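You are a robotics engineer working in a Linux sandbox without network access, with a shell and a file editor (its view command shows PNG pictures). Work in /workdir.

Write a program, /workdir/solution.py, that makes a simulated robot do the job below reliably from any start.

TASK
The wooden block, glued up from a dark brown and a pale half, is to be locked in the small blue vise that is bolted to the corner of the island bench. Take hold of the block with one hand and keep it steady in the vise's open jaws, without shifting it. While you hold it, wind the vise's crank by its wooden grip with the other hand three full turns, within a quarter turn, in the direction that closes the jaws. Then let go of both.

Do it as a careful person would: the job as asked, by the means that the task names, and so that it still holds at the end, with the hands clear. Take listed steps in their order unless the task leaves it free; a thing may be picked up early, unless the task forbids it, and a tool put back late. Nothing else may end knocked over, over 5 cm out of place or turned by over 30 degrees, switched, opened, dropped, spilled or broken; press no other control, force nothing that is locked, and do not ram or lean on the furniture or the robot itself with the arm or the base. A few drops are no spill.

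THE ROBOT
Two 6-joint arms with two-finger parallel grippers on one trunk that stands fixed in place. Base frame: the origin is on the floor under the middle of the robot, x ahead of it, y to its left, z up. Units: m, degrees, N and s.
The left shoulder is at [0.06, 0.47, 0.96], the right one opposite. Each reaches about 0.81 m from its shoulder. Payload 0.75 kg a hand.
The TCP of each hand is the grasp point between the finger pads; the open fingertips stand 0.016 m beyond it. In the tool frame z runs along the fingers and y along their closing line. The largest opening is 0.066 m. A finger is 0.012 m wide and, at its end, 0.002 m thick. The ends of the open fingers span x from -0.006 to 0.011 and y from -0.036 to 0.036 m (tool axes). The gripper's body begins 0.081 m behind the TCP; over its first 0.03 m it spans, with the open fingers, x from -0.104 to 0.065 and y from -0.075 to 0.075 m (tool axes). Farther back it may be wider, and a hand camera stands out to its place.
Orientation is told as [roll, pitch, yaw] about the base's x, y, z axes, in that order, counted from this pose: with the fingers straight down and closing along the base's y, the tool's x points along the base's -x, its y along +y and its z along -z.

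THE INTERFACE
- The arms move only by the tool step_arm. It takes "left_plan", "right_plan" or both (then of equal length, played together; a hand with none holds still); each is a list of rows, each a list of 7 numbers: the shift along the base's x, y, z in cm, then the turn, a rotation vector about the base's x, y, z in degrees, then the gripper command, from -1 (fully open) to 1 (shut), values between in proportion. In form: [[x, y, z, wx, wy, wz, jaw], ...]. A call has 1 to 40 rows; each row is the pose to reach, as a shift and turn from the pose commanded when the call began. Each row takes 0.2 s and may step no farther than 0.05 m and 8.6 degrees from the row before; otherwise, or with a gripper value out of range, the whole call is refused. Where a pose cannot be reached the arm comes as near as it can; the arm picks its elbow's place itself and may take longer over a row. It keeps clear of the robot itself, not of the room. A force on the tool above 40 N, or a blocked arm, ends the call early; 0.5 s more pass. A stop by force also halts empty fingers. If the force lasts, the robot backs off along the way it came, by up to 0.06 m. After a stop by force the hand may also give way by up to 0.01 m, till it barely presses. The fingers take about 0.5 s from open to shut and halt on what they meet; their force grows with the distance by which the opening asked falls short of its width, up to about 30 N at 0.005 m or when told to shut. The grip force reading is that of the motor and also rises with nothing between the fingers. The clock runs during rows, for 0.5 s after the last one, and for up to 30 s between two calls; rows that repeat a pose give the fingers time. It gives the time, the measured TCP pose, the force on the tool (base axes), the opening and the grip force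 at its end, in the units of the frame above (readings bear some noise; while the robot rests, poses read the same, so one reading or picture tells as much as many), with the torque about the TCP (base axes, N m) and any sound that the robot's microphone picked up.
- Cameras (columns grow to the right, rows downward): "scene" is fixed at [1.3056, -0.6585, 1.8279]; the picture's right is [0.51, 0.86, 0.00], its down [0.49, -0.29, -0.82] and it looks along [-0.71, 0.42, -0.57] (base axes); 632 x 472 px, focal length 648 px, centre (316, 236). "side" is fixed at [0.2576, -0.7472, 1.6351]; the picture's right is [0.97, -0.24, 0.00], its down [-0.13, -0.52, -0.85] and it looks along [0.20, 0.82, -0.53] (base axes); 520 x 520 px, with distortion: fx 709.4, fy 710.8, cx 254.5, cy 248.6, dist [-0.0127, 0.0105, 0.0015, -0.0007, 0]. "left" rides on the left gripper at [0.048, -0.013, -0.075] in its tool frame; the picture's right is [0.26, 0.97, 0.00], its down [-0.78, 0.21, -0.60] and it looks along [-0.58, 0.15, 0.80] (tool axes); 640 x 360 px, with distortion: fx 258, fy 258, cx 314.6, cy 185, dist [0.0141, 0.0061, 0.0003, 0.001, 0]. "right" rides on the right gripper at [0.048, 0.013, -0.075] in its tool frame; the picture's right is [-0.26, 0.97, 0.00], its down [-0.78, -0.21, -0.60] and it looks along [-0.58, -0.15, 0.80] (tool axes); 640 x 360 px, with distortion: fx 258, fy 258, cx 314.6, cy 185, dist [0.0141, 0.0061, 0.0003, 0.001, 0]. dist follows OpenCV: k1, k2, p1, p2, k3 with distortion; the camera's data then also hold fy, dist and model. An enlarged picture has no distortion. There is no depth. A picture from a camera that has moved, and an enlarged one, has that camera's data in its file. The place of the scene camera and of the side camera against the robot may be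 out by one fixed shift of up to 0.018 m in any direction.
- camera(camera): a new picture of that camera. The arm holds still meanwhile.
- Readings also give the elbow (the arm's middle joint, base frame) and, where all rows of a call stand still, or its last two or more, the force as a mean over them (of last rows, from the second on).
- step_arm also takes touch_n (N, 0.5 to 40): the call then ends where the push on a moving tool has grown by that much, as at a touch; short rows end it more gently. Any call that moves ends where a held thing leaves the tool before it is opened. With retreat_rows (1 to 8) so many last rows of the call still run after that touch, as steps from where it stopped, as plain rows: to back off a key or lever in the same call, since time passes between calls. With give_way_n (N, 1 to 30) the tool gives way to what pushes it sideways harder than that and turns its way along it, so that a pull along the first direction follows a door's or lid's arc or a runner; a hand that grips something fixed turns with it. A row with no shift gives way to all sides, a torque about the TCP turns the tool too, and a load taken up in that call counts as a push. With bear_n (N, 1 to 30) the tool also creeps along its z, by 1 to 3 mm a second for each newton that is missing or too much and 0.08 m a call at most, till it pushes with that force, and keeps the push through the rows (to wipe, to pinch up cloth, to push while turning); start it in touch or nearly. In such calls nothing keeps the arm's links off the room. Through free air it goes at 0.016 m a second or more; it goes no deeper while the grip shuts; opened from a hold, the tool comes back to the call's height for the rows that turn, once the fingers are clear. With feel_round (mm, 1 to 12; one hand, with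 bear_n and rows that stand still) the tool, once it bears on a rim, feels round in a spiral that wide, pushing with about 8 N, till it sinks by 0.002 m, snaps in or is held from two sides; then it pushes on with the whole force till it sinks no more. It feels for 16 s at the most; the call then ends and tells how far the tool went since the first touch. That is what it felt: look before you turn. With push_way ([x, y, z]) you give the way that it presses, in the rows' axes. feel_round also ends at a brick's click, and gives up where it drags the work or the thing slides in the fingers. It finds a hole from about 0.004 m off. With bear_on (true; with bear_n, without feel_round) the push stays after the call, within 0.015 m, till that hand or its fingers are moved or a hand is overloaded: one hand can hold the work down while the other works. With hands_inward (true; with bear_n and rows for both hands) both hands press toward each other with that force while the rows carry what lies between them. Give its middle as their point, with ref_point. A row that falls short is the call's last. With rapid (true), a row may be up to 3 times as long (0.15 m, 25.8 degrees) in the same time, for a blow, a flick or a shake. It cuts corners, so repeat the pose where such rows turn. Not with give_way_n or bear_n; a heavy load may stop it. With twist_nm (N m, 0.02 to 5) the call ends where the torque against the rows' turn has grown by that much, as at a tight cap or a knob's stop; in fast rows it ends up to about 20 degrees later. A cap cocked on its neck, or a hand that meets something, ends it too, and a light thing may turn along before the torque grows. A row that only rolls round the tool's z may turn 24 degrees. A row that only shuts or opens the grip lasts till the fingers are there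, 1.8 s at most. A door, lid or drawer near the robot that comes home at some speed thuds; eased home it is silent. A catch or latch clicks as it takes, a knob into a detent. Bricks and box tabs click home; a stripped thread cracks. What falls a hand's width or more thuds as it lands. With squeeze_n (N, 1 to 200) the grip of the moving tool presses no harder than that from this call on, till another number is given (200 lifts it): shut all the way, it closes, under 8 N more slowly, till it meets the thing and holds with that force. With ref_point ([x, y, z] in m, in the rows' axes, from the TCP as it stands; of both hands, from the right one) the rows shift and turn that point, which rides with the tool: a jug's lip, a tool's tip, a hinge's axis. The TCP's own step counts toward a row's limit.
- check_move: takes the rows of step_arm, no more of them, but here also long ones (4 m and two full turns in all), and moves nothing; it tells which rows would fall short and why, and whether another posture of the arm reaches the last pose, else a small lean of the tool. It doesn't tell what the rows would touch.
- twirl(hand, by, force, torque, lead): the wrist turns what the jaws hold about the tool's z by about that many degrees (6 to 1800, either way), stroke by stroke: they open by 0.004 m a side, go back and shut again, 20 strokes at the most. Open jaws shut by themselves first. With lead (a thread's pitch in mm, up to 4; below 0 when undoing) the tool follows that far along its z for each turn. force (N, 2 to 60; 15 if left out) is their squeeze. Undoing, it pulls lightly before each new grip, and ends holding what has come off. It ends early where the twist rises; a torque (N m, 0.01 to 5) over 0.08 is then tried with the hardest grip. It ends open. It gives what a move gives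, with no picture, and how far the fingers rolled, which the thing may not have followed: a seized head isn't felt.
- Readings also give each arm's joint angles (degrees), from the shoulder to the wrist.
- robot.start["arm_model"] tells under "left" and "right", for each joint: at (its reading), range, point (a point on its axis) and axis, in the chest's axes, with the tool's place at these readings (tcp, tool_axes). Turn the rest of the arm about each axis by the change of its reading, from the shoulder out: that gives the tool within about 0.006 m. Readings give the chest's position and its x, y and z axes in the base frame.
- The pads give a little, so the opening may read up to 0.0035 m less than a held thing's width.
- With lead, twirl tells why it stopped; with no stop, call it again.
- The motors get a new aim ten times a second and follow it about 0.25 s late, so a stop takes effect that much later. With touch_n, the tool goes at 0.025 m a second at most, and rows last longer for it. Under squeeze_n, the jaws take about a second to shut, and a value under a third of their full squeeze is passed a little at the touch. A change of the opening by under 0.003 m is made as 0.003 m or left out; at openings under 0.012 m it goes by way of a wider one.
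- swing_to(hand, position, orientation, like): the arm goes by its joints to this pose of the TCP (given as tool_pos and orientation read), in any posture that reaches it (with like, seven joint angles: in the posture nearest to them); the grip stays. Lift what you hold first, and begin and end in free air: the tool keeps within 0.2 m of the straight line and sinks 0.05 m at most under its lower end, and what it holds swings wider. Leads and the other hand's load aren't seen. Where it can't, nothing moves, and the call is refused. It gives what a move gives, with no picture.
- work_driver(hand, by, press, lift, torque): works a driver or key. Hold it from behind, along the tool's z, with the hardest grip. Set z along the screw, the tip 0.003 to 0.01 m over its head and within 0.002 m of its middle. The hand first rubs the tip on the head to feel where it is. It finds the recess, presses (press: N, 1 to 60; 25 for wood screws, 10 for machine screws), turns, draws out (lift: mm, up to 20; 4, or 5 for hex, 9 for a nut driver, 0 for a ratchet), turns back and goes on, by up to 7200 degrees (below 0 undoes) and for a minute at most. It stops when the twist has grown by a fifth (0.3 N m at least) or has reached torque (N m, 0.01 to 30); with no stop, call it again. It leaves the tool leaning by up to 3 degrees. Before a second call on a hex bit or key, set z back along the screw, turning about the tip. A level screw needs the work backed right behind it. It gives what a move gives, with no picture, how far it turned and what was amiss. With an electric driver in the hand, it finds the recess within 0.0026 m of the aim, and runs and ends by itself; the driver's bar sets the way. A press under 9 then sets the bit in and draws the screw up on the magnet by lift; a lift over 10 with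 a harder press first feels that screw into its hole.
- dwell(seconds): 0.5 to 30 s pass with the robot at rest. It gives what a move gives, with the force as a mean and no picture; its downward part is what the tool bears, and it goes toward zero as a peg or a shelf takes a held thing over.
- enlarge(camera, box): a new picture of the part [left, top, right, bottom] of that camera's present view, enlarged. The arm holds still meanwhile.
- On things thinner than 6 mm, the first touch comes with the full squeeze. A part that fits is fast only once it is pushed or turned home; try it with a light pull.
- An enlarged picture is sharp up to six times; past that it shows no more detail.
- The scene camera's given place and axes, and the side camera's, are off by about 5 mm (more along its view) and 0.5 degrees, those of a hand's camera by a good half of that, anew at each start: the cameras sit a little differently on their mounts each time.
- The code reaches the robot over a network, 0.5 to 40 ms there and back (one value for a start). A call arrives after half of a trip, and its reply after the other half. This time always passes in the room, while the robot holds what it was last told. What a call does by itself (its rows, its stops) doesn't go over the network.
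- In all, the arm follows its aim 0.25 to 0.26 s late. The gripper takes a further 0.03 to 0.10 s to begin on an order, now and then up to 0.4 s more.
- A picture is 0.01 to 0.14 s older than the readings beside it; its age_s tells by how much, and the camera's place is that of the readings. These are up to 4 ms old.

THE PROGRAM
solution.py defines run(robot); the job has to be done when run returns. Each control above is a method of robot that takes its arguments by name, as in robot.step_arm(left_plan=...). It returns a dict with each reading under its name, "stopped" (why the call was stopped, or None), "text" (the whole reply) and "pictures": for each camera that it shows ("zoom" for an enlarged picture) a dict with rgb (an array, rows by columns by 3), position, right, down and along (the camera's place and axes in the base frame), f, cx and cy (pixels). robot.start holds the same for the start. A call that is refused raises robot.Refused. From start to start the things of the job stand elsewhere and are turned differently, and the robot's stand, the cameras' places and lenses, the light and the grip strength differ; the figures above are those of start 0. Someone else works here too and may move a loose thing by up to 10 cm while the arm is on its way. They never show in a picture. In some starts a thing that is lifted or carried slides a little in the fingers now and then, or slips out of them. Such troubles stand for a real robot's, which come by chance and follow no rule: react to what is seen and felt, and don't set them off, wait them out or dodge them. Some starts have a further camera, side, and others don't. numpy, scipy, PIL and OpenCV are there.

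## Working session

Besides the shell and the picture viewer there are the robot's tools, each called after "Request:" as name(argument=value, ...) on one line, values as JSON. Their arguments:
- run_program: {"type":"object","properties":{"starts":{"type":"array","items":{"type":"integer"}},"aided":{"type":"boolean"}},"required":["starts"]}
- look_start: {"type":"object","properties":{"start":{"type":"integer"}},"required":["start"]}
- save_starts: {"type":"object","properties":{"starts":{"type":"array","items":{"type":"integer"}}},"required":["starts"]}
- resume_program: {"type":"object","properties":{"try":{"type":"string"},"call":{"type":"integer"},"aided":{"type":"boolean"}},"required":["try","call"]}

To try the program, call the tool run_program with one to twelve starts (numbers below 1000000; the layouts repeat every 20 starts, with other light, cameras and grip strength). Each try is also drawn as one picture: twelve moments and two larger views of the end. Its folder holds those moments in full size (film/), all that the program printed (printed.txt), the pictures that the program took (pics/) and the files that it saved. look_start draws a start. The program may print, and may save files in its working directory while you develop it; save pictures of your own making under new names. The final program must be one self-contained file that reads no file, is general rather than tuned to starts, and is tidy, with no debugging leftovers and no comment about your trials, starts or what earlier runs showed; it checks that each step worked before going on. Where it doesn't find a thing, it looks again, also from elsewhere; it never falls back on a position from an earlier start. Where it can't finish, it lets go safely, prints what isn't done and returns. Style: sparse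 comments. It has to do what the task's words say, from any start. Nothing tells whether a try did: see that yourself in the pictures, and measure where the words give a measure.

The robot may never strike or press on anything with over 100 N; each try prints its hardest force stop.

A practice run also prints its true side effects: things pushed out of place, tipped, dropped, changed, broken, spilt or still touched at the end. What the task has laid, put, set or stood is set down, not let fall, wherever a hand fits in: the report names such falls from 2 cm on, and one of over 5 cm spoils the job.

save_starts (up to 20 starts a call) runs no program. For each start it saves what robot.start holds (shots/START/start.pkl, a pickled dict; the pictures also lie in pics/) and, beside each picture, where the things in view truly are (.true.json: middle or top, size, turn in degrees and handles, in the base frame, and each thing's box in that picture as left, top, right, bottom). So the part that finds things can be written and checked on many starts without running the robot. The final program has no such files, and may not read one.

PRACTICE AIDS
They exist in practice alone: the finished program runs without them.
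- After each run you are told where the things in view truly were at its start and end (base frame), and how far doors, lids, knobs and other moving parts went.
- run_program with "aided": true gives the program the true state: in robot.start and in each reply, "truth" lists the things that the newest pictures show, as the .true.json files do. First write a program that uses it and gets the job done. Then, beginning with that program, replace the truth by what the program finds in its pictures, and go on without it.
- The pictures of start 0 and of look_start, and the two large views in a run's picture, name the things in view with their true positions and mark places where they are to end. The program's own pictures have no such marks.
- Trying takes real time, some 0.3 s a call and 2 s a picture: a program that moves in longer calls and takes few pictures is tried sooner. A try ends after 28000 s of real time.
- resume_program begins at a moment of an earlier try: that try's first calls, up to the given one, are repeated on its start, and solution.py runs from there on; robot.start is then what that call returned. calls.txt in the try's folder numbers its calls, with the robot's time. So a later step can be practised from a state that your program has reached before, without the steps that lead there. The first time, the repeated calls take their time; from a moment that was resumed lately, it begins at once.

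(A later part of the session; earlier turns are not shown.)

```bash
cd /workdir && cat dev/mk.sh && cat dev/a_vision.py
```

```text
#!/bin/sh
cd /workdir && cat dev/a_vision.py dev/b_hand.py dev/c_job.py "$@" > solution.py && python3 -c "import solution"
"""Hold the glued block in the vise with one hand and wind the crank three turns with the other."""
import cv2
import numpy as np
from scipy.ndimage import map_coordinates
from scipy.spatial import ConvexHull
from scipy.spatial.transform import Rotation

# Vise frame: origin on the screw, y along it from the crank to the fixed jaw, z up.
CRANK_RADIUS = 0.068
GRIP_Y = -0.055
PITCH = 0.008
JAW_GAP = 0.024
BLOCK_MIDDLE = np.array([0, 0.141, 0.045])
VISE_MIDDLE = np.array([0, 0.14, 0.02])

BLUE, PALE, DARK, GLUE, STEEL, GRIP, FINGER = range(1, 8)


def unit(v):
    return v / np.linalg.norm(v, axis=-1, keepdims=True)


def sin(degrees):
    return np.sin(np.radians(degrees))


def spin(degrees):
    return Rotation.from_rotvec(degrees, degrees=True).as_matrix()


def turn_of(R):
    return Rotation.from_matrix(R).as_rotvec(degrees=True)


def pose(R=None, p=(0, 0, 0)):
    T = np.eye(4)
    T[:3, 3] = p
    if R is not None:
        T[:3, :3] = R
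    return T


def about(point, degrees, shift=(0, 0, 0)):
    R = spin(degrees)
    return pose(R, point - R @ point + shift)


def moved(T, points):
    return points @ T[:3, :3].T + T[:3, 3]


inverse = np.linalg.inv


class Solid:
    """The convex hull of some corners (mm), grown by a rounding radius."""

    def __init__(self, group, stuff, corners, rounding=0.0, sharp=False):
        self.group, self.stuff, self.sharp = group, stuff, sharp
        self.rounding = rounding / 1000
        corners = np.array(corners, float) / 1000
        hull = ConvexHull(corners)
        planes = hull.equations
        self.planes = planes[np.unique(planes.round(6), axis=0, return_index=True)[1]]
        pairs = [(i, j) for i, others in enumerate(hull.neighbors) for j in others
                 if j > i and planes[i, :3] @ planes[j, :3] < 0.9999]
        self.ends = np.array([corners[np.intersect1d(*hull.simplices[list(pair)])] for pair in pairs])
        self.sides = planes[np.array(pairs)]

    def depth(self, place, rays):
        """Where rays from the camera enter the solid; place is its frame in the camera's."""
        eye = inverse(place)[:3, 3]
        height = self.planes[:, :3] @ eye + self.planes[:, 3] - 0.8 * self.rounding
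        slope = rays @ place[:3, :3] @ self.planes[:, :3].T
        slope[np.abs(slope) < 1e-9] = 1e-9
        reach = -height / slope
        enter = np.where(slope < 0, reach, -np.inf).max(1)
        leave = np.where(slope > 0, reach, np.inf).min(1)
        return np.where((enter < leave) & (enter > 0), enter, np.inf)

    def edges(self, place, spacing):
        """Rows of point, direction, outward normal and crease flag for the edges the camera faces."""
        eye = inverse(place)[:3, 3]
        facing = (self.sides[:, :, :3] @ eye + self.sides[:, :, 3] > self.rounding).sum(1)
        rows = [np.zeros((0, 10))]
        for i in np.flatnonzero((facing == 1) | ((facing == 2) & self.sharp)):
            a, b = self.ends[i]
            across = np.cross(b - a, a - eye)
            count = round(np.linalg.norm(across) / np.sum(((a + b) / 2 - eye) ** 2) / spacing + 0.3)
            if count:
                normal = unit(across) * (np.sign(across @ self.sides[i, :, :3].sum(0)) or 1)
                points = a + (np.arange(count)[:, None] + 0.5) / count * (b - a) + self.rounding * normal
                rows.append(np.c_[points, np.tile([*unit(b - a), *normal, facing[i] == 2], (count, 1))])
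        return np.vstack(rows)


def prism(half, profile):
    return [(x, y, z) for x in (-half, half) for y, z in profile]


def box(half, y0, y1, z0, z1):
    return prism(half, [(y, z) for y in (y0, y1) for z in (z0, z1)])


def rod(radius, y0, y1, z=0):
    return [(radius * np.sin(a), y, z + radius * np.cos(a)) for y in (y0, y1) for a in np.arange(24) * np.pi / 12]


def finger(side, length, rounding=0.0):
    tip = np.array([(-1.5, -0.1, 14.6), (8.35, -0.1, 14.6), (8.35, 1.9, 14.6), (-1.5, 1.9, 14.6)])
    run = np.array([(-13.6, 3.7, -38.6), (3.0, 3.7, -38.6), (7.7, 17.1, -38.6), (-13.6, 17.1, -38.6)]) / 38.6
    return Solid(side, FINGER, np.vstack([tip, tip + run * length]) * [1, side, 1], rounding)


CASTING = [
    Solid("body", BLUE, box(60, 95.5, 230, -35, -31), 4.8),
    Solid("body", BLUE, box(25, 80, 225, -22, 10), 4.8),
    Solid("body", BLUE, prism(40.3, [(169.5, 17), (213, 17), (187.4, 60.5), (169.5, 60.5)]), 4.8),
    Solid("body", PALE, box(45, 161, 165.3, 21, 64.8), sharp=True),
    Solid("jaw", BLUE, box(17, 30.2, 65, -17.7, 23.5), 4.8),
    Solid("jaw", BLUE, prism(40.3, [(45.2, 21.7), (92.5, 21.7), (92.5, 60.5), (72, 60.5), (45.2, 29)]), 4.8),
    Solid("jaw", PALE, box(45, 96.7, 101, 21, 64.8), sharp=True),
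]
CRANK_ARM = [Solid("crank", STEEL, rod(12, -25, 26)), Solid("crank", STEEL, box(5, -25, -17, 0, 74))]
CRANK_GRIP = [Solid("crank", GRIP, rod(7.5, -82.5, -27.5, 68), 2.55)]
BLOCK = [
    Solid("block", PALE, box(40, 123, 141, 15, 75), sharp=True),
    Solid("block", DARK, box(40, 141, 159, 15, 75), sharp=True),
    Solid("block", GLUE, box(38, 139.5, 142.5, 74, 76.2), 0.5),
]
VISE = CASTING + CRANK_ARM + CRANK_GRIP + BLOCK
FINGER_ENDS = [finger(side, 42) for side in (-1, 1)]
FINGER_COVERS = [finger(side, 72, 1.5) for side in (-1, 1)]

# What can move on the vise: crank (degrees), jaw (mm), block shift (mm) and block turn (degrees).
CRANK, JAW, SHIFT, TURN = 0, 1, slice(2, 5), slice(5, 8)
FIXED = np.zeros(8)
CRANK_FREE, JAW_FREE = 10 * np.eye(8)[[CRANK, JAW]]


def jaw_travel(parts):
    return PITCH * parts[CRANK] / 360 + parts[JAW] / 1000


def block_place(parts):
    return about(BLOCK_MIDDLE, parts[TURN], parts[SHIFT] / 1000)


def vise_places(T, parts):
    jaw = T @ pose(p=[0, jaw_travel(parts), 0])
    return {"body": T, "jaw": jaw, "crank": jaw @ pose(spin([0, parts[CRANK], 0])), "block": T @ block_place(parts)}


def finger_places(T, gap):
    return {side: T @ pose(p=[0, side * gap / 2, 0]) for side in (-1, 1)}


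class View:
    """A picture without distortion, with its camera."""

    def __init__(self, picture):
        rgb = picture["rgb"]
        self.focal = np.array([picture["f"], picture.get("fy", picture["f"])])
        self.centre = np.array([picture["cx"], picture["cy"]]) - 0.5
        if np.any(picture.get("dist", 0)):
            K = np.array([[self.focal[0], 0, self.centre[0]], [0, self.focal[1], self.centre[1]], [0, 0, 1]])
            maps = cv2.initUndistortRectifyMap(K, np.float64(picture["dist"]), None, K, rgb.shape[1::-1], cv2.CV_32F)
            rgb = cv2.remap(rgb, *maps, cv2.INTER_CUBIC, borderMode=cv2.BORDER_REPLICATE)
        axes = np.c_[picture["right"], picture["down"], picture["along"]]
        self.place = pose(Rotation.from_matrix(axes).as_matrix(), picture["position"])
        self.size = np.array(rgb.shape[1::-1])
        self.rgb = cv2.GaussianBlur(rgb.astype(np.float32), (0, 0), 0.7)
        red, _, blue = np.moveaxis(self.rgb, 2, 0)
        self.blueness = (blue - red) / (blue + red + 30)
        self.tones = np.moveaxis(self.rgb / 255, 2, 0)
        self.slope_maps = {}

    def pixels(self, points):
        return points[..., :2] / points[..., 2:] * self.focal + self.centre

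    def rays(self, pixels):
        return np.c_[(pixels - self.centre) / self.focal, np.ones(len(pixels))]

    def inside(self, pixels, margin=0):
        return ((pixels >= margin) & (pixels <= self.size - 1 - margin)).all(-1)

    def slopes(self, blur):
        """Directions of the blueness and brightness gradients, as complex numbers that fade where flat."""
        if blur not in self.slope_maps:
            maps = []
            for image, floor in ((self.blueness, 0.05), (self.tones.mean(0) ** 0.7, 0.03)):
                gy, gx = np.gradient(cv2.GaussianBlur(image, (0, 0), blur) * blur)
                maps.append((gx + 1j * gy) / (np.hypot(gx, gy) + floor))
            self.slope_maps[blur] = np.array(maps, np.complex64)
        return self.slope_maps[blur]


class Outline:
    """Points on the visible edges of solids that stand at given places in the camera's frame."""

    def __init__(self, view, solids, places, spacing=4.0, covers=(), margin=4):
        self.view = view
        rows = [s.edges(places[s.group], spacing / view.focal[0]) for s in solids]
        owner = np.concatenate([np.full(len(r), i) for i, r in enumerate(rows)])
        seen = [np.c_[moved(places[s.group], r[:, :3]), r[:, 3:6] @ places[s.group][:3, :3].T,
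                      r[:, 6:9] @ places[s.group][:3, :3].T] for s, r in zip(solids, rows)]
        rows, (points, along, outward) = np.vstack(rows), np.split(np.vstack(seen), 3, axis=1)
        pixels = view.pixels(points)
        along = unit(view.pixels(points + 1e-4 * along) - pixels)
        normals = np.c_[along[:, 1], -along[:, 0]]
        normals *= np.sign(((view.pixels(points + 1e-4 * outward) - pixels) * normals).sum(1))[:, None]

        everything = [*solids, *covers]
        stuffs = np.array([s.stuff for s in everything])
        rays = view.rays(np.vstack([pixels, pixels - 2 * normals, pixels + 2 * normals]))
        depths = np.array([s.depth(places[s.group], rays) for s in everything]).reshape(len(everything), 3, -1)
        _, within, beyond = np.where(np.isfinite(depths.min(0)), stuffs[depths.argmin(0)], 0)
        depths[owner, 0, np.arange(len(owner))] = np.inf
        stuff = stuffs[owner]
        keep = ((points[:, 2] > 0.01) & view.inside(pixels, margin) & (depths[:, 0].min(0) > points[:, 2] - 0.0005)
                & (within == stuff) & ((beyond != FINGER) | (stuff == GRIP)) & ((beyond != stuff) | (rows[:, 9] > 0)))
        keep &= (stuff != FINGER) | (rows[:, 2] > -0.024)
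        self.points, self.pixels, self.normals, self.stuff = rows[keep, :3], pixels[keep], normals[keep], stuff[keep]
        self.blue_side = (beyond[keep] == BLUE) * 1.0 - (self.stuff == BLUE)
        self.members = {group: np.array([s.group == group for s in solids])[owner[keep]] for group in places}

    def project(self, places):
        pixels = self.pixels.copy()
        for group, members in self.members.items():
            pixels[members] = self.view.pixels(moved(places[group], self.points[members]))
        return pixels

    def agreement(self, pixels, blur):
        """How well the picture's gradients run across the edges, were their points at these pixels."""
        column, row = np.moveaxis(np.clip(np.rint(pixels), 0, self.view.size - 1).astype(int), -1, 0)
        slope = self.view.slopes(blur)[(self.blue_side == 0) * 1, row, column]
        across = slope.real * self.normals[:, 0] + slope.imag * self.normals[:, 1]
        score = np.where(self.blue_side == 0, np.abs(across) - 0.5 * np.abs(slope), across * self.blue_side)
        return score * self.view.inside(pixels)

    def offsets(self, reach):
        """Distances along the normals to the nearest strong edges, and which points have one."""
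        steps = np.arange(-reach - 1, reach + 1.01, 0.5)
        where = np.moveaxis(self.pixels[:, None] + self.normals[:, None] * steps[:, None], -1, 0)[::-1]
        profiles = np.array([map_coordinates(tone, where, order=1, mode="nearest") for tone in self.view.tones])
        rises, steps = profiles[..., 2:] - profiles[..., :-2], steps[1:-1]
        side = self.blue_side[:, None]
        strength = np.where(side != 0, (rises[2] - rises[0]) * side, np.linalg.norm(rises, axis=0))
        best = np.clip((strength * np.exp(-0.5 * (steps / reach) ** 2)).argmax(1), 1, len(steps) - 2)
        before, peak, after = (strength[np.arange(len(best)), best + k] for k in (-1, 0, 1))
        found = (peak >= before) & (peak >= after) & (peak > 0.016)
        return steps[best] + 0.25 * (before - after) / np.minimum(before - 2 * peak + after, -1e-9), found


def fit(view, solids, place, spread, x=None, reaches=(7, 5, 3, 2, 2), covers=()):
    """Finds the x, expected within spread of zero, at which the solids at place(x) lie on the picture's edges.

    Returns x and which of the outline's points lie on an edge."""
    spread = np.array(spread, float)
    x = np.zeros(len(spread)) if x is None else x.copy()
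    free = np.flatnonzero(spread)
    stiffness = 4 / spread[free] ** 2
    for reach in reaches:
        outline = Outline(view, solids, place(x), covers=covers)
        offsets, found = outline.offsets(reach)
        J = np.stack([((outline.project(place(x + 0.01 * d)) - outline.pixels) * outline.normals).sum(1) / 0.01
                      for d in np.eye(len(x))[free]], 1)
        step = np.zeros(len(free))
        for softness in (0.8, 0.6, 0.4, 0.3, 0.25, 0.25, 0.25):
            weights = found / (1 + ((offsets - J @ step) / (reach * softness)) ** 2)
            step = np.linalg.solve(J.T @ (J * weights[:, None]) + np.diag(stiffness),
                                   J.T @ (weights * offsets) - stiffness * x[free])
        x[free] += step
    return x, found & (np.abs(offsets - J @ step) < 1)


def grid(*axes):
    return np.stack(np.meshgrid(*axes, indexing="ij"), -1).reshape(-1, len(axes))


def share(hits):
    return hits.sum() / max(len(hits), 1)


def align(view, solids, place, spread, trials, covers=(), reaches=(4, 3, 2)):
    """Like fit, but starts from the best of some trial values; returns x and its quality."""
    outline = Outline(view, solids, place(0 * trials[0]), covers=covers)
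    if len(outline.pixels) < 15:
        return 0 * trials[0], 0
    pixels = np.array([outline.project(place(x)) for x in trials])
    start = trials[outline.agreement(pixels, 2).mean(1).argmax()]
    x, hits = fit(view, solids, place, spread, start, reaches, covers)
    return x, share(hits)


def blue_spots(view, count=4):
    score = cv2.GaussianBlur(np.clip(view.rgb[..., 2] - view.rgb[..., 0] - 20, 0, 80), (0, 0), 8)
    for _ in range(count):
        _, top, _, spot = cv2.minMaxLoc(score)
        if top < 2:
            return
        yield np.array(spot, float)
        cv2.circle(score, spot, 45, 0, -1)


def fit_whole(view, vise, reaches):
    """Refines the vise's pose in the base frame, keeping it nearly upright."""
    def at(x):
        return vise @ about(VISE_MIDDLE, x[3:], x[:3] / 1000)

    x, hits = fit(view, VISE, lambda x: vise_places(inverse(view.place) @ at(x), FIXED),
                  [50, 50, 50, 1, 1, 10], reaches=reaches)
    return at(x), share(hits) if len(hits) > 60 else 0


def find_vise(view):
    """Searches a whole picture over place, distance and turn; returns the best pose and its quality."""
    eye, candidates = view.place[:3, 3], []
    for spot in blue_spots(view):
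        ray = view.place[:3, :3] @ view.rays(spot[None])[0]
        depths = [d for d in 0.15 * 1.08 ** np.arange(36) if 0.65 < (eye + d * ray)[2] < 1.15
                  and 0.25 < np.hypot(*(eye + d * ray)[:2]) < 1.0]
        if not depths:
            continue
        middle = depths[len(depths) // 2]
        blur = max(1.5, round(0.006 * view.focal[0] / middle))
        shifts = grid(*[np.arange(-9, 10) * 1.5 * blur] * 2)
        for yaw in range(0, 360, 12):
            R = spin([0, 0, yaw])
            vise = pose(R, eye + middle * ray - R @ VISE_MIDDLE)
            outline = Outline(view, CASTING, vise_places(inverse(view.place) @ vise, FIXED), 3 * blur,
                              CRANK_ARM + CRANK_GRIP + BLOCK, -200)
            scores = np.array([outline.agreement(spot + (outline.pixels - spot) * middle / d + shifts[:, None],
                                                 blur).mean(1) for d in depths])
            i, j = np.unravel_index(scores.argmax(), scores.shape)
            point = moved(view.place, view.rays((spot + shifts[j])[None])[0] * depths[i])
            candidates.append((scores.max(), blur, pose(R, point - R @ VISE_MIDDLE)))
    candidates.sort(key=lambda c: -c[0])
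    fits = [fit_whole(view, vise, (2 * blur, 1.5 * blur, blur, 2, 2)) for _, blur, vise in candidates[:5]]
    return max(fits, key=lambda f: f[1], default=(None, 0))


def fit_mount(view, mount, gap):
    """Corrects the tool's frame in the hand camera's by the fingers' outline."""
    def at(x):
        return pose(spin(x[3:]), x[:3] / 1000) @ mount

    trials = grid(*[np.arange(-7.0, 8)] * 3, [0], [0], [0])
    x, quality = align(view, FINGER_ENDS, lambda x: finger_places(at(x), gap), [3, 3, 3, 0.2, 0.2, 0.2], trials)
    return at(x), quality


def match_vise(view, seen, parts, count=4):
    """The likeliest poses of the vise in the camera's frame that lie roughly near the expected one."""
    outline = Outline(view, VISE, vise_places(seen, parts), 7, margin=-20)
    if len(outline.pixels) < 20:
        return []
    middle = outline.pixels.mean(0)
    shifts = grid(*[np.arange(-75, 76, 5)] * 2)
    anchor = view.rays(middle[None])[0] * np.median(moved(seen, outline.points)[:, 2])
    found = []
    for roll, scale in grid([-8, -4, 0, 4, 8], [0.82, 0.91, 1, 1.1, 1.21]):
        pixels = middle + (outline.pixels - middle) @ spin([0, 0, roll])[:2, :2].T * scale
        scores = outline.agreement(pixels + shifts[:, None], 3).mean(1)
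        aim = view.rays((middle + shifts[scores.argmax()])[None])[0] * anchor[2]
        swing = np.degrees(np.cross(unit(anchor), unit(aim))) / 2
        found.append((scores.max(), about(anchor, swing + [0, 0, roll], aim / scale - anchor) @ seen))
    return [T for _, T in sorted(found, key=lambda f: -f[0])[:count]]


def track_vise(view, seen, parts, play, fingers, search):
    """Fits the vise in a hand camera's picture; play is how far each moving part may be from its expected place."""
    pivot = moved(seen, np.array([0, 0.06, 0.05]))

    def at(x):
        return about(pivot, x[3:6], x[:3] / 1000) @ seen

    def run_fit(start, reaches):
        step = start @ inverse(seen)
        x = np.r_[(moved(step, pivot) - pivot) * 1000, turn_of(step[:3, :3]), np.zeros(8)]
        return fit(view, VISE, lambda x: {**vise_places(at(x), parts + x[6:]), **fingers},
                   [20, 20, 20, 4, 4, 4, *play], x, reaches, FINGER_COVERS)

    fits = [run_fit(seen, (9, 7, 5, 3, 2, 2))]
    if search or share(fits[0][1]) < 0.6:
        fits += [run_fit(start, (6, 5, 4, 3, 2, 2)) for start in match_vise(view, seen, parts)]
    x, hits = max(fits, key=lambda f: share(f[1]) * len(f[1]) ** 0.3)
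    return at(x), parts + x[6:], share(hits) if len(hits) > 60 else 0
```

```bash
cd /workdir && cat dev/b_hand.py
```

```text
class Trouble(Exception):
    pass


DOWNWARD = np.diag([-1.0, 1, -1])
OPEN, SHUT = -1, 1
ZERO = np.zeros(3)
X, Y, Z = np.eye(3)


def frame(z, y):
    return np.c_[np.cross(y, z), y, z]


class Hand:
    """One arm with its camera. It works in the vise's frame, on the readings plus the error last seen."""

    def __init__(self, job, name):
        self.job, self.name = job, name
        self.jaw = OPEN
        self.shift_error, self.turn_error = ZERO, np.eye(3)
        self.lag = self.free_lag = ZERO
        self.mount, self.mount_quality, self.view = None, -1, None
        self.way_out = []

    def reading(self, what):
        return self.job.readings[f"{self.name}_{what}"]

    def read_pose(self):
        R = Rotation.from_euler("xyz", self.reading("orientation"), degrees=True).as_matrix()
        return inverse(self.job.vise) @ pose(R @ DOWNWARD, self.reading("tool_pos"))

    def true_pose(self):
        read = self.read_pose()
        return pose(self.turn_error @ read[:3, :3], read[:3, 3] + self.shift_error)

    def position(self):
        return self.true_pose()[:3, 3]

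    def force(self):
        return self.job.vise[:3, :3].T @ self.reading("force")

    def pivot(self, position, aside, rise):
        """The shift and turn with which the shoulder's two joints alone move a hand that far along y and z."""
        start, to_vise = self.job.robot.start, inverse(self.job.vise)
        shoulder = np.add(start["chest position"], start["arm_model"][self.name]["point"][1])
        axes = np.array([Z, unit(np.cross(Z, self.reading("elbow") - shoulder))]) @ to_vise[:3, :3].T
        arm = position - moved(to_vise, shoulder)
        turn = np.degrees(np.linalg.solve(np.cross(axes, arm)[:, 1:].T, [aside, rise]) @ axes)
        return spin(turn) @ arm - arm, turn

    def miss(self, goal):
        now = self.true_pose()
        return goal[:3, 3] - now[:3, 3], turn_of(goal[:3, :3] @ now[:3, :3].T)

    def play(self, steps, **options):
        """Runs rows of shift (m) and turn (degrees); returns why the call stopped, if it did."""
        axes, command = self.job.vise[:3, :3], self.position() + self.lag + steps[-1][0]
        rows = [np.r_[axes @ shift * 100, axes @ turn, self.jaw].tolist() for shift, turn in steps]
        stop = self.job.call("step_arm", **{f"{self.name}_plan": rows}, **options)
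        self.lag = ZERO if stop else command - self.position()
        return stop

    def move_by(self, shift, turn=ZERO, stride=0.02):
        count = int(np.clip(np.ceil(max(np.linalg.norm(shift) / stride, np.linalg.norm(turn) / 5)), 1, 38))
        steps = [(shift * k / count, turn * k / count) for k in range(1, count + 1)]
        stop = self.play(steps + steps[-1:] * 2)
        if stop:
            raise Trouble(f"the {self.name} hand was held up ({stop})")

    def move_to(self, goal, stride=0.02):
        self.move_by(*self.miss(goal), stride)

    def pivot_by(self, aside, rise):
        self.move_by(*self.pivot(self.read_pose()[:3, 3] + self.lag, aside, rise), stride=0.006)

    def swing_to(self, goal, like):
        aim = self.job.vise @ goal
        angles = Rotation.from_matrix(aim[:3, :3] @ DOWNWARD).as_euler("xyz", degrees=True)
        stop = self.job.call("swing_to", hand=self.name, position=aim[:3, 3].tolist(), orientation=angles.tolist(),
                             like=like)
        if stop:
            raise Trouble(f"the {self.name} hand was held up ({stop})")
        self.lag = (goal - self.read_pose())[:3, 3]

    def set_jaw(self, jaw, **options):
        self.jaw = jaw
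        self.play([(ZERO, ZERO)] * 4, **options)

    def grasp(self, squeeze):
        self.free_lag = self.lag
        self.set_jaw(SHUT, squeeze_n=squeeze)

    def holds(self, narrowest, widest):
        return self.jaw == SHUT and narrowest < self.reading("finger_gap") < widest

    def release(self):
        """Takes the strain off the arm first, so that the hand does not jump as it opens."""
        if self.jaw == SHUT:
            self.play([((self.free_lag - self.lag) * k / 4, ZERO) for k in range(1, 5)])
            self.set_jaw(OPEN)

    def withdraw(self):
        self.release()
        while self.way_out:
            self.move_by(self.way_out.pop(0))

    def take_picture(self):
        self.view = View(self.job.picture(self.name))
        gap = self.reading("finger_gap")
        if gap > 0.06 and self.mount_quality < 0.75:
            mount, quality = fit_mount(self.view, inverse(self.view.place) @ self.job.vise @ self.read_pose(), gap)
            if quality > self.mount_quality:
                self.mount, self.mount_quality = mount, quality

    def seen_vise(self):
        return self.mount @ inverse(self.true_pose())

    def seen_fingers(self):
        return finger_places(self.mount, self.reading("finger_gap"))

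    def look(self, play=FIXED, search=False, crank_turns=(0,)):
        """Finds the vise in a new picture and from it the hand's true pose; tells whether it did."""
        self.take_picture()
        guesses = [self.job.parts + turn * np.eye(len(FIXED))[CRANK] for turn in crank_turns]
        seen, parts, quality = max((track_vise(self.view, self.seen_vise(), parts, play, self.seen_fingers(), search)
                                    for parts in guesses), key=lambda f: f[2])
        if quality < 0.4:
            return False
        true, read = inverse(seen) @ self.mount, self.read_pose()
        self.shift_error, self.turn_error = true[:3, 3] - read[:3, 3], true[:3, :3] @ read[:3, :3].T
        self.job.parts = parts
        return True

    def get_bearings(self, vantages, **options):
        for goal in vantages:
            self.move_to(goal)
            if self.look(search=True, **options):
                return
        raise Trouble(f"the {self.name} camera does not find the vise")
```

```bash
cd /workdir && cat dev/c_job.py; cat dev/dbg.py; cat dev/sum.py
```

```text
# Three turns bring the jaw onto the block; a little more clamps it.
THREE_TURNS, CLAMPING, STEP = 1080, 11, 20
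HOLD_HEIGHT = 0.0865
BLOCK_SLACK = 2  # mm between the block and the fixed jaw
WINDING_POSTURE = [30, 35, 0, 85, -45, -40, -40]


def grip_middle(angle):
    return spin([0, angle, 0]) @ [0, GRIP_Y + PITCH * angle / 360, CRANK_RADIUS]


def friction_lead(angle, forward):
    """How far the command has to run ahead of the hand for the soft joints to follow the crank."""
    reach = np.clip(3 * sin(angle + 74), -1, 1)
    lift = np.clip(0.75 * forward - 3 * sin(angle + 47 * forward), -1, 1)
    return np.array([3 * reach, -4 * forward * reach, 3 * reach * forward + 13 * lift - 6 * sin(angle)]) / 1000


class Job:
    def __init__(self, robot):
        self.robot, self.readings = robot, robot.start
        self.vise, self.parts = np.eye(4), np.zeros(len(FIXED))
        self.holder, self.winder = Hand(self, "left"), Hand(self, "right")
        self.forward = 1
        self.grip = None
        self.wound = 0.0

    def call(self, control, **arguments):
        self.readings = getattr(self.robot, control)(**arguments)
        return self.readings["stopped"]

    def picture(self, camera):
        return self.robot.camera(camera=camera)["pictures"][camera]

    def survey(self):
        """Yields pictures: the fixed cameras', then new ones with each hand in turn looking over the bench."""
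        pictures = self.robot.start["pictures"]
        fixed = [name for name in ("scene", "side") if name in pictures]
        yield [pictures[name] for name in fixed]
        for side, scout, other in ((1, self.holder, self.winder), (-1, self.winder, self.holder)):
            other.move_to(pose(DOWNWARD, [0.28, -0.47 * side, 1.2]))
            for y in (0.2, 0.05):
                scout.move_to(pose(DOWNWARD, [0.28, y * side, 1.2]))
                yield [self.picture(name) for name in (*fixed, scout.name)]

    def locate_vise(self):
        for pictures in self.survey():
            vise, quality = max((find_vise(View(picture)) for picture in pictures), key=lambda f: f[1])
            if quality > 0.45:
                self.vise = vise
                # The hand on the crank's side winds. The vise's x times forward points away from the robot.
                if vise[0, 0] < 0:
                    self.holder, self.winder, self.forward = self.winder, self.holder, -1
                return
        raise Trouble("the vise was not found")

    def over_block(self, back=0.0, up=0.0):
        """The pose that pinches the block's top just above the jaws, or one behind and above it."""
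        lean = spin([0, -32 * self.forward, 0]) @ frame(-Z, self.forward * Y)
        x, y, _ = BLOCK_MIDDLE + self.parts[SHIFT] / 1000
        place = [x - self.forward * (back + 0.004), y + 0.0007, HOLD_HEIGHT + up]
        return pose(spin(self.parts[TURN] * Z) @ lean, place)

    def find_block(self, play=FIXED):
        """Measures the holding hand's pose and the block's place between the jaws in a new picture."""
        hand = self.holder
        if not hand.look(play):
            return False
        seen, fingers = hand.seen_vise(), hand.seen_fingers()

        def parts_at(x):
            return np.r_[self.parts[:2], x[0], x[1], 0, 0, 0, x[2]]

        x, quality = align(hand.view, BLOCK, lambda x: {**vise_places(seen, parts_at(x)), **fingers}, [40, 20, 5],
                           grid(np.arange(-40.0, 41, 2), np.arange(-20.0, 3), [0]), CASTING + FINGER_COVERS)
        if quality > 0.35:
            self.parts = parts_at(x)
        return quality > 0.35

    def sink_to(self, up, sag):
        """Sinks by the shoulder alone, so that no other joint reverses. It sticks and slips, hence the nudges."""
        hand = self.holder
        (_, aside, rise), _ = hand.miss(self.over_block(up=up))
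        hand.pivot_by(aside, rise + sag - hand.lag[2])
        for _ in range(6):
            (_, aside, rise), _ = hand.miss(self.over_block(up=up))
            if abs(aside) < 0.001 and rise > -0.003:
                return
            hand.pivot_by(aside, -0.001 * (rise < -0.003))

    def come_down_on_block(self):
        hand = self.holder
        hand.move_to(self.over_block(0.05, 0.05))
        for stride in (0.006, 0.003):
            sag = hand.lag[2]
            if not self.find_block():
                return False
            goal = self.over_block()
            shift, turn = hand.pivot(goal[:3, 3], 0, 0.043)
            hand.move_to(about(goal[:3, 3], turn, shift) @ goal, stride)
        for up in (0.012, 0):
            self.find_block()
            self.sink_to(up, sag)
        shift, turn = hand.miss(self.over_block())
        return np.all(np.abs(shift) < [0.012, 0.0025, 0.0035]) and np.linalg.norm(turn) < 3

    def take_block(self):
        hand = self.holder
        hand.move_to(self.over_block(0.13, 0.15))
        for _ in range(5):
            hand.way_out = [0.06 * Z, 0.05 * Z - 0.11 * self.forward * X]
            hand.get_bearings([self.over_block(*spot) for spot in ((0.12, 0.08), (0.15, 0.12), (0.08, 0.12))])
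            if self.come_down_on_block():
                hand.grasp(15)
                if self.holds_block():
                    return
            hand.withdraw()
        raise Trouble("the block could not be taken hold of in the vise")

    def holds_block(self):
        return self.holder.holds(0.031, 0.039)

    def across(self):
        """The direction across the grip, in the plane of the pads, toward the fingertips."""
        return spin([0, 20 * self.forward, 0]) @ X * self.forward

    def facing_crank(self, position):
        return pose(frame(sin(35) * self.across() + sin(55) * Y, np.cross(Y, self.across())), position)

    def depth(self, angle):
        """The grip is fixed to the crank, so it rolls to and fro between the pads. This is its depth in the hand."""
        phase = (angle - 20 * self.forward + 10) % 360
        return 0.0045 + 0.0085 * self.forward * np.interp(phase, [0, 100, 180, 280, 360], [-1, 1, 1, -1, -1])

    def at_grip(self, back=0.0):
        return self.facing_crank(self.grip + self.depth(self.parts[CRANK]) * self.across() + (0.002 - back) * Y)

    def crank_vantages(self):
        return [self.facing_crank([x * self.forward, y, z])
                for x, y, z in ((-0.07, -0.22, 0.09), (-0.1, -0.25, 0.13), (-0.02, -0.25, 0.13))]

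    def place_grip(self, grip):
        turn = (np.degrees(np.arctan2(grip[0], grip[2])) - self.parts[CRANK] + 180) % 360 - 180
        self.grip = grip
        self.parts[CRANK] += turn

    def find_grip(self):
        """Finds the grip near its expected place in a new picture, and from it the crank's angle."""
        hand = self.winder
        hand.take_picture()
        crank, fingers = hand.seen_vise() @ pose(p=self.grip - grip_middle(0)), hand.seen_fingers()
        trials = grid(np.arange(-12.0, 13), [-4, 0, 4], np.arange(-12.0, 13))
        x, quality = align(hand.view, CRANK_GRIP, lambda x: {"crank": crank @ pose(p=x / 1000), **fingers},
                           [10, 5, 10], trials, FINGER_COVERS, (7, 5, 4, 3))
        grip = self.grip + x / 1000
        found = quality > 0.4 and abs(np.hypot(grip[0], grip[2]) - CRANK_RADIUS) < 0.012
        if found:
            self.place_grip(grip)
        return found

    def reach_grip(self, doubt):
        """Puts the open fingers round the grip, which is sought within doubt degrees of its expected angle."""
        hand = self.winder
        hand.get_bearings(self.crank_vantages(), play=CRANK_FREE, crank_turns=range(-doubt, doubt + 1, 15))
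        self.grip = grip_middle(self.parts[CRANK])
        hand.way_out = [-0.07 * Y, -0.07 * Y + 0.03 * Z - 0.03 * self.forward * X]
        for back in (0.1, 0.06):
            hand.move_to(self.at_grip(back))
            hand.look(CRANK_FREE)
            self.grip = grip_middle(self.parts[CRANK])
        if not self.find_grip():
            return False
        hand.move_to(self.at_grip(), stride=0.01)
        hand.look(CRANK_FREE)
        self.grip = grip_middle(self.parts[CRANK])
        return True

    def centre_on_grip(self):
        for attempt in range(8):
            if not self.find_grip():
                return False
            shift, turn = self.winder.miss(self.at_grip())
            leeway = 1 + 0.18 * attempt
            if abs(shift @ self.across()) < 0.002 * leeway and np.linalg.norm(shift) < 0.006 * leeway:
                return True
            self.winder.move_by(shift, turn, stride=0.005)
        return False

    def take_grip(self):
        hand = self.winder
        for doubt in (30, 30, 180, 30, 180):
            if (hand.way_out or self.reach_grip(doubt)) and self.centre_on_grip():
                hand.grasp(12)
                if self.holds_grip():
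                    return
            hand.withdraw()
        raise Trouble("the crank's grip could not be taken hold of")

    def holds_grip(self):
        return self.winder.holds(0.011, 0.023)

    def turn_crank(self, step):
        """Leads the grip on by some degrees, drawing it back to its depth; tells whether it still sits well."""
        hand, angle, across = self.winder, self.parts[CRANK], self.across()
        miss, roll = hand.miss(self.at_grip())[0], self.depth(angle + step) - self.depth(angle)
        # While the grip rolls toward the fingertips, it jams unless the hand gives way at least as fast.
        draw = np.clip(miss @ across + roll, -0.004, roll if roll < 0 else 0.004) * across
        draw += np.clip(0.3 * miss[1], -0.001, 0.001) * Y
        relief = [0.0003, 0.0003, 0.0015] * (hand.force() - np.clip(hand.force(), [-22, -19, -17], [22, 19, 11]))
        path = [grip_middle(a) + friction_lead(a, self.forward) for a in np.linspace(angle, angle + step, 5)]
        before = hand.position()
        stop = hand.play([(path[k] - path[0] + (draw + relief) * k / 4, ZERO) for k in range(1, 5)])
        self.place_grip(self.grip + (hand.position() - before) * [1, 0, 1])
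        in_hand = self.find_grip() and self.holds_grip()
        offset = hand.position() - self.grip
        return in_hand and not stop and -0.01 < offset @ across < 0.02 and -0.008 < offset[1] < 0.01

    def wind(self):
        first, stalls = self.parts[CRANK], 0
        for _ in range(150):
            if not self.holds_block():
                self.holder.withdraw()
                self.take_block()
            step = min(STEP, THREE_TURNS + CLAMPING - self.wound + 8)
            sits_well = self.turn_crank(step)
            gain, self.wound = self.parts[CRANK] - first - self.wound, self.parts[CRANK] - first
            stalls = stalls + 1 if gain < 0.2 * step else 0
            if self.wound > THREE_TURNS + CLAMPING or (stalls >= 2 and self.wound > THREE_TURNS - 30):
                return
            if stalls >= 5:
                break
            if not sits_well:
                self.winder.release()
                self.take_grip()
        raise Trouble("the crank does not turn any farther")

    def check_clamped(self):
        self.parts[SHIFT] = [self.parts[SHIFT][0], BLOCK_SLACK, 0]
        for spot in ((0.1, 0.1), (0.14, 0.12), (0.06, 0.1)):
            self.holder.move_to(self.over_block(*spot))
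            if self.find_block(JAW_FREE) and JAW_GAP - jaw_travel(self.parts) < 0.003:
                return
        raise Trouble("the jaws are not seen closed on the block")

    def let_go(self):
        for hand in (self.winder, self.holder):
            try:
                hand.withdraw()
            except (Trouble, self.robot.Refused) as trouble:
                print(f"Not done: the {hand.name} hand is not clear: {trouble}.")

    def work(self):
        self.locate_vise()
        self.take_block()
        self.winder.swing_to(self.crank_vantages()[0], WINDING_POSTURE)
        self.take_grip()
        self.wind()
        self.let_go()
        self.check_clamped()


def run(robot):
    job = Job(robot)
    try:
        job.work()
    except (Trouble, robot.Refused) as trouble:
        print(f"Not done: {trouble}. The crank has been wound {job.wound / 360:.2f} of 3 turns.")
        job.let_go()


np.set_printoptions(precision=1,suppress=True,linewidth=170)
import pickle,builtins
_log=None
def print(*a):
    global _log
    _log=_log or open('log.txt','w')
    builtins.print(*a,file=_log,flush=True)
    if str(a[0]).startswith('Not done'): builtins.print(*a)
_T={};_Q={}
def _truth(r):
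    for x in r.get('truth') or []: _T[x['name']]=x
def tr():
    o=''
    if 'glued block' in _T: b=_T['glued block'];o+=f" |{[round(v*1000)%1000 for v in b['centre']]} {b['yaw']} {b['tilt']}"
    if 'vise crank' in _T: o+=f" {_T['vise crank']['now']}"
    return o
def _pic(self,camera):
    r=self.robot.camera(camera=camera);_truth(r);return r['pictures'][camera]
Job.picture=_pic
def _wrapq(name):
    f=globals()[name]
    def g(*a,**k):
        r=f(*a,**k);_Q[name]=r[-1] if name=='align' else max(r[-1],_Q.get(name,0));_Q[name+'x']=r[0];return r
    globals()[name]=g
for _n in('align','track_vise'):_wrapq(_n)
def _after(cls,name,fn):
    f=getattr(cls,name)
    def g(self,*a,**k):
        r=f(self,*a,**k);fn(self,r,*a);return r
    setattr(cls,name,g)
_after(Hand,'look',lambda h,r,*a:print(f"look {h.name[0]} t{h.job.readings['time_s']:.0f} q{_Q.pop('track_vise'):.2f} m{h.mount_quality:.2f} pos {h.position()*1000} err {h.shift_error*1000} {turn_of(h.turn_error)} lag{h.lag*1000} c{h.job.parts[0]:.1f} j{h.job.parts[1]:.1f}",tr()))
_after(Job,'find_block',lambda j,r,*a:print(f"   block q{_Q['align']:.2f} {_Q['alignx']}"))
def _fg(j,r):
    h=j.winder;m=h.position()-j.grip
    print(f"grip t{j.readings['time_s']:.0f} q{_Q['align']:.2f} a{j.parts[0]:7.1f} r{np.hypot(j.grip[0],j.grip[2])*1000:.1f} u{m@j.across()*1000:5.1f} v{m[1]*1000:4.1f} dy{(j.grip-grip_middle(j.parts[0]))[1]*1000:4.1f} F{h.reading('force')} lag{h.lag*1000} g{h.reading('finger_gap')*1000:.1f} L{j.holder.position()*1000}",tr(),'' if r else 'NOTFOUND')
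_after(Job,'find_grip',_fg)
_after(Hand,'set_jaw',lambda h,r,o:print(f"   open {h.name[0]} {0 if o==1 else 0.066} -> {h.reading('finger_gap')} {h.reading('grasp_force')} pos {h.position()*1000}"))
_after(Hand,'play',lambda h,r,*a:r and print('   STOP',h.name,r))
_after(Hand,'move_by',lambda h,r,s,*a:h.name=='left' and print(f"      mv {s*1000} {a[:1]} -> {h.position()*1000} lag{h.lag*1000}"))
"""compact view of winding logs: python3 dev/sum.py RUN [w|l|s]"""
import sys,re,glob,numpy as np
mode=sys.argv[2] if len(sys.argv)>2 else 's'
for d in sorted(glob.glob(f'/workdir/runs/{sys.argv[1]}*')):
    f=glob.glob(d+'/**/log.txt',recursive=True)
    if not f: print(d,'no log');continue
    L=open(f[0]).read().split('\n');print('==',d.split('/')[-1])
    num=r'(-?\d+\.?\d*)'
    if mode=='l':
        for l in L:
            if l.startswith('look r'):break
            if 'mv' in l or 'open l' in l or 'STOP' in l: print(re.sub(r'\(array\(|\),\)| +(?= )','',l))
        continue
    rows=[];ev=[]
    for l in L:
        m=re.match(rf'grip t(\d+) q{num} a *{num} r{num} u *{num} v *{num} dy *{num} F\[(.*?)\] lag\[(.*?)\] g{num} L\[(.*?)\](.*)',l)
        if m:
            t,q,a,r,u,v,dy=map(float,m.groups()[:7]);F=[float(x) for x in m[8].split(',')];lag=[float(x) for x in m[9].split()];g=float(m[10]);Lp=[float(x) for x in m[11].split()]
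            if g<30: rows.append([t,q,a,r,u,v,dy,*F,*lag,g,*Lp])
            if mode=='w': print(f"{a:.0f} u{u:.0f} v{v:.0f} F{F[0]:.0f},{F[1]:.0f},{F[2]:.0f} l{lag[0]:.0f},{lag[1]:.0f},{lag[2]:.0f}"+(' open' if g>30 else '')+(' NF' if 'NOTF' in l else ''),end=' | ')
            if 'NOTF' in l: ev.append(f'NF@{a:.0f}')
        elif 'STOP' in l: ev.append(f"STOP@{rows[-1][2] if rows else 0:.0f}")
        elif 'open r 0 ' in l: ev.append(f"grasp@{rows[-1][2] if rows else 0:.0f}(u{rows[-1][4] if rows else 0:.0f},v{rows[-1][5] if rows else 0:.0f})")
        elif 'open l 0 ' in l: ev.append('L'+l.split('pos')[1])
        elif 'open l 0.066' in l or 'Not done' in l: pass
    R=np.array(rows)
    if len(R): print(f"\n steps {len(R)} q>{R[:,1].min()} r {R[:,3].min()}..{R[:,3].max()} u {R[:,4].min()}..{R[:,4].max()} v {R[:,5].min()}..{R[:,5].max()} |F|<{np.linalg.norm(R[:,7:10],axis=1).max():.0f} end {R[-1,2]} L {R[:,14:17].min(0)}..{R[:,14:17].max(0)}")
    print(' ',' '.join(ev));print('  lq',' '.join(re.findall(r'look \w t\d+ q(\S+)',' '.join(L))),'| bq',' '.join(re.findall(r'block q(\S+)',' '.join(L))),'|',re.findall(r' j\S+',' '.join(L))[-1:])
```

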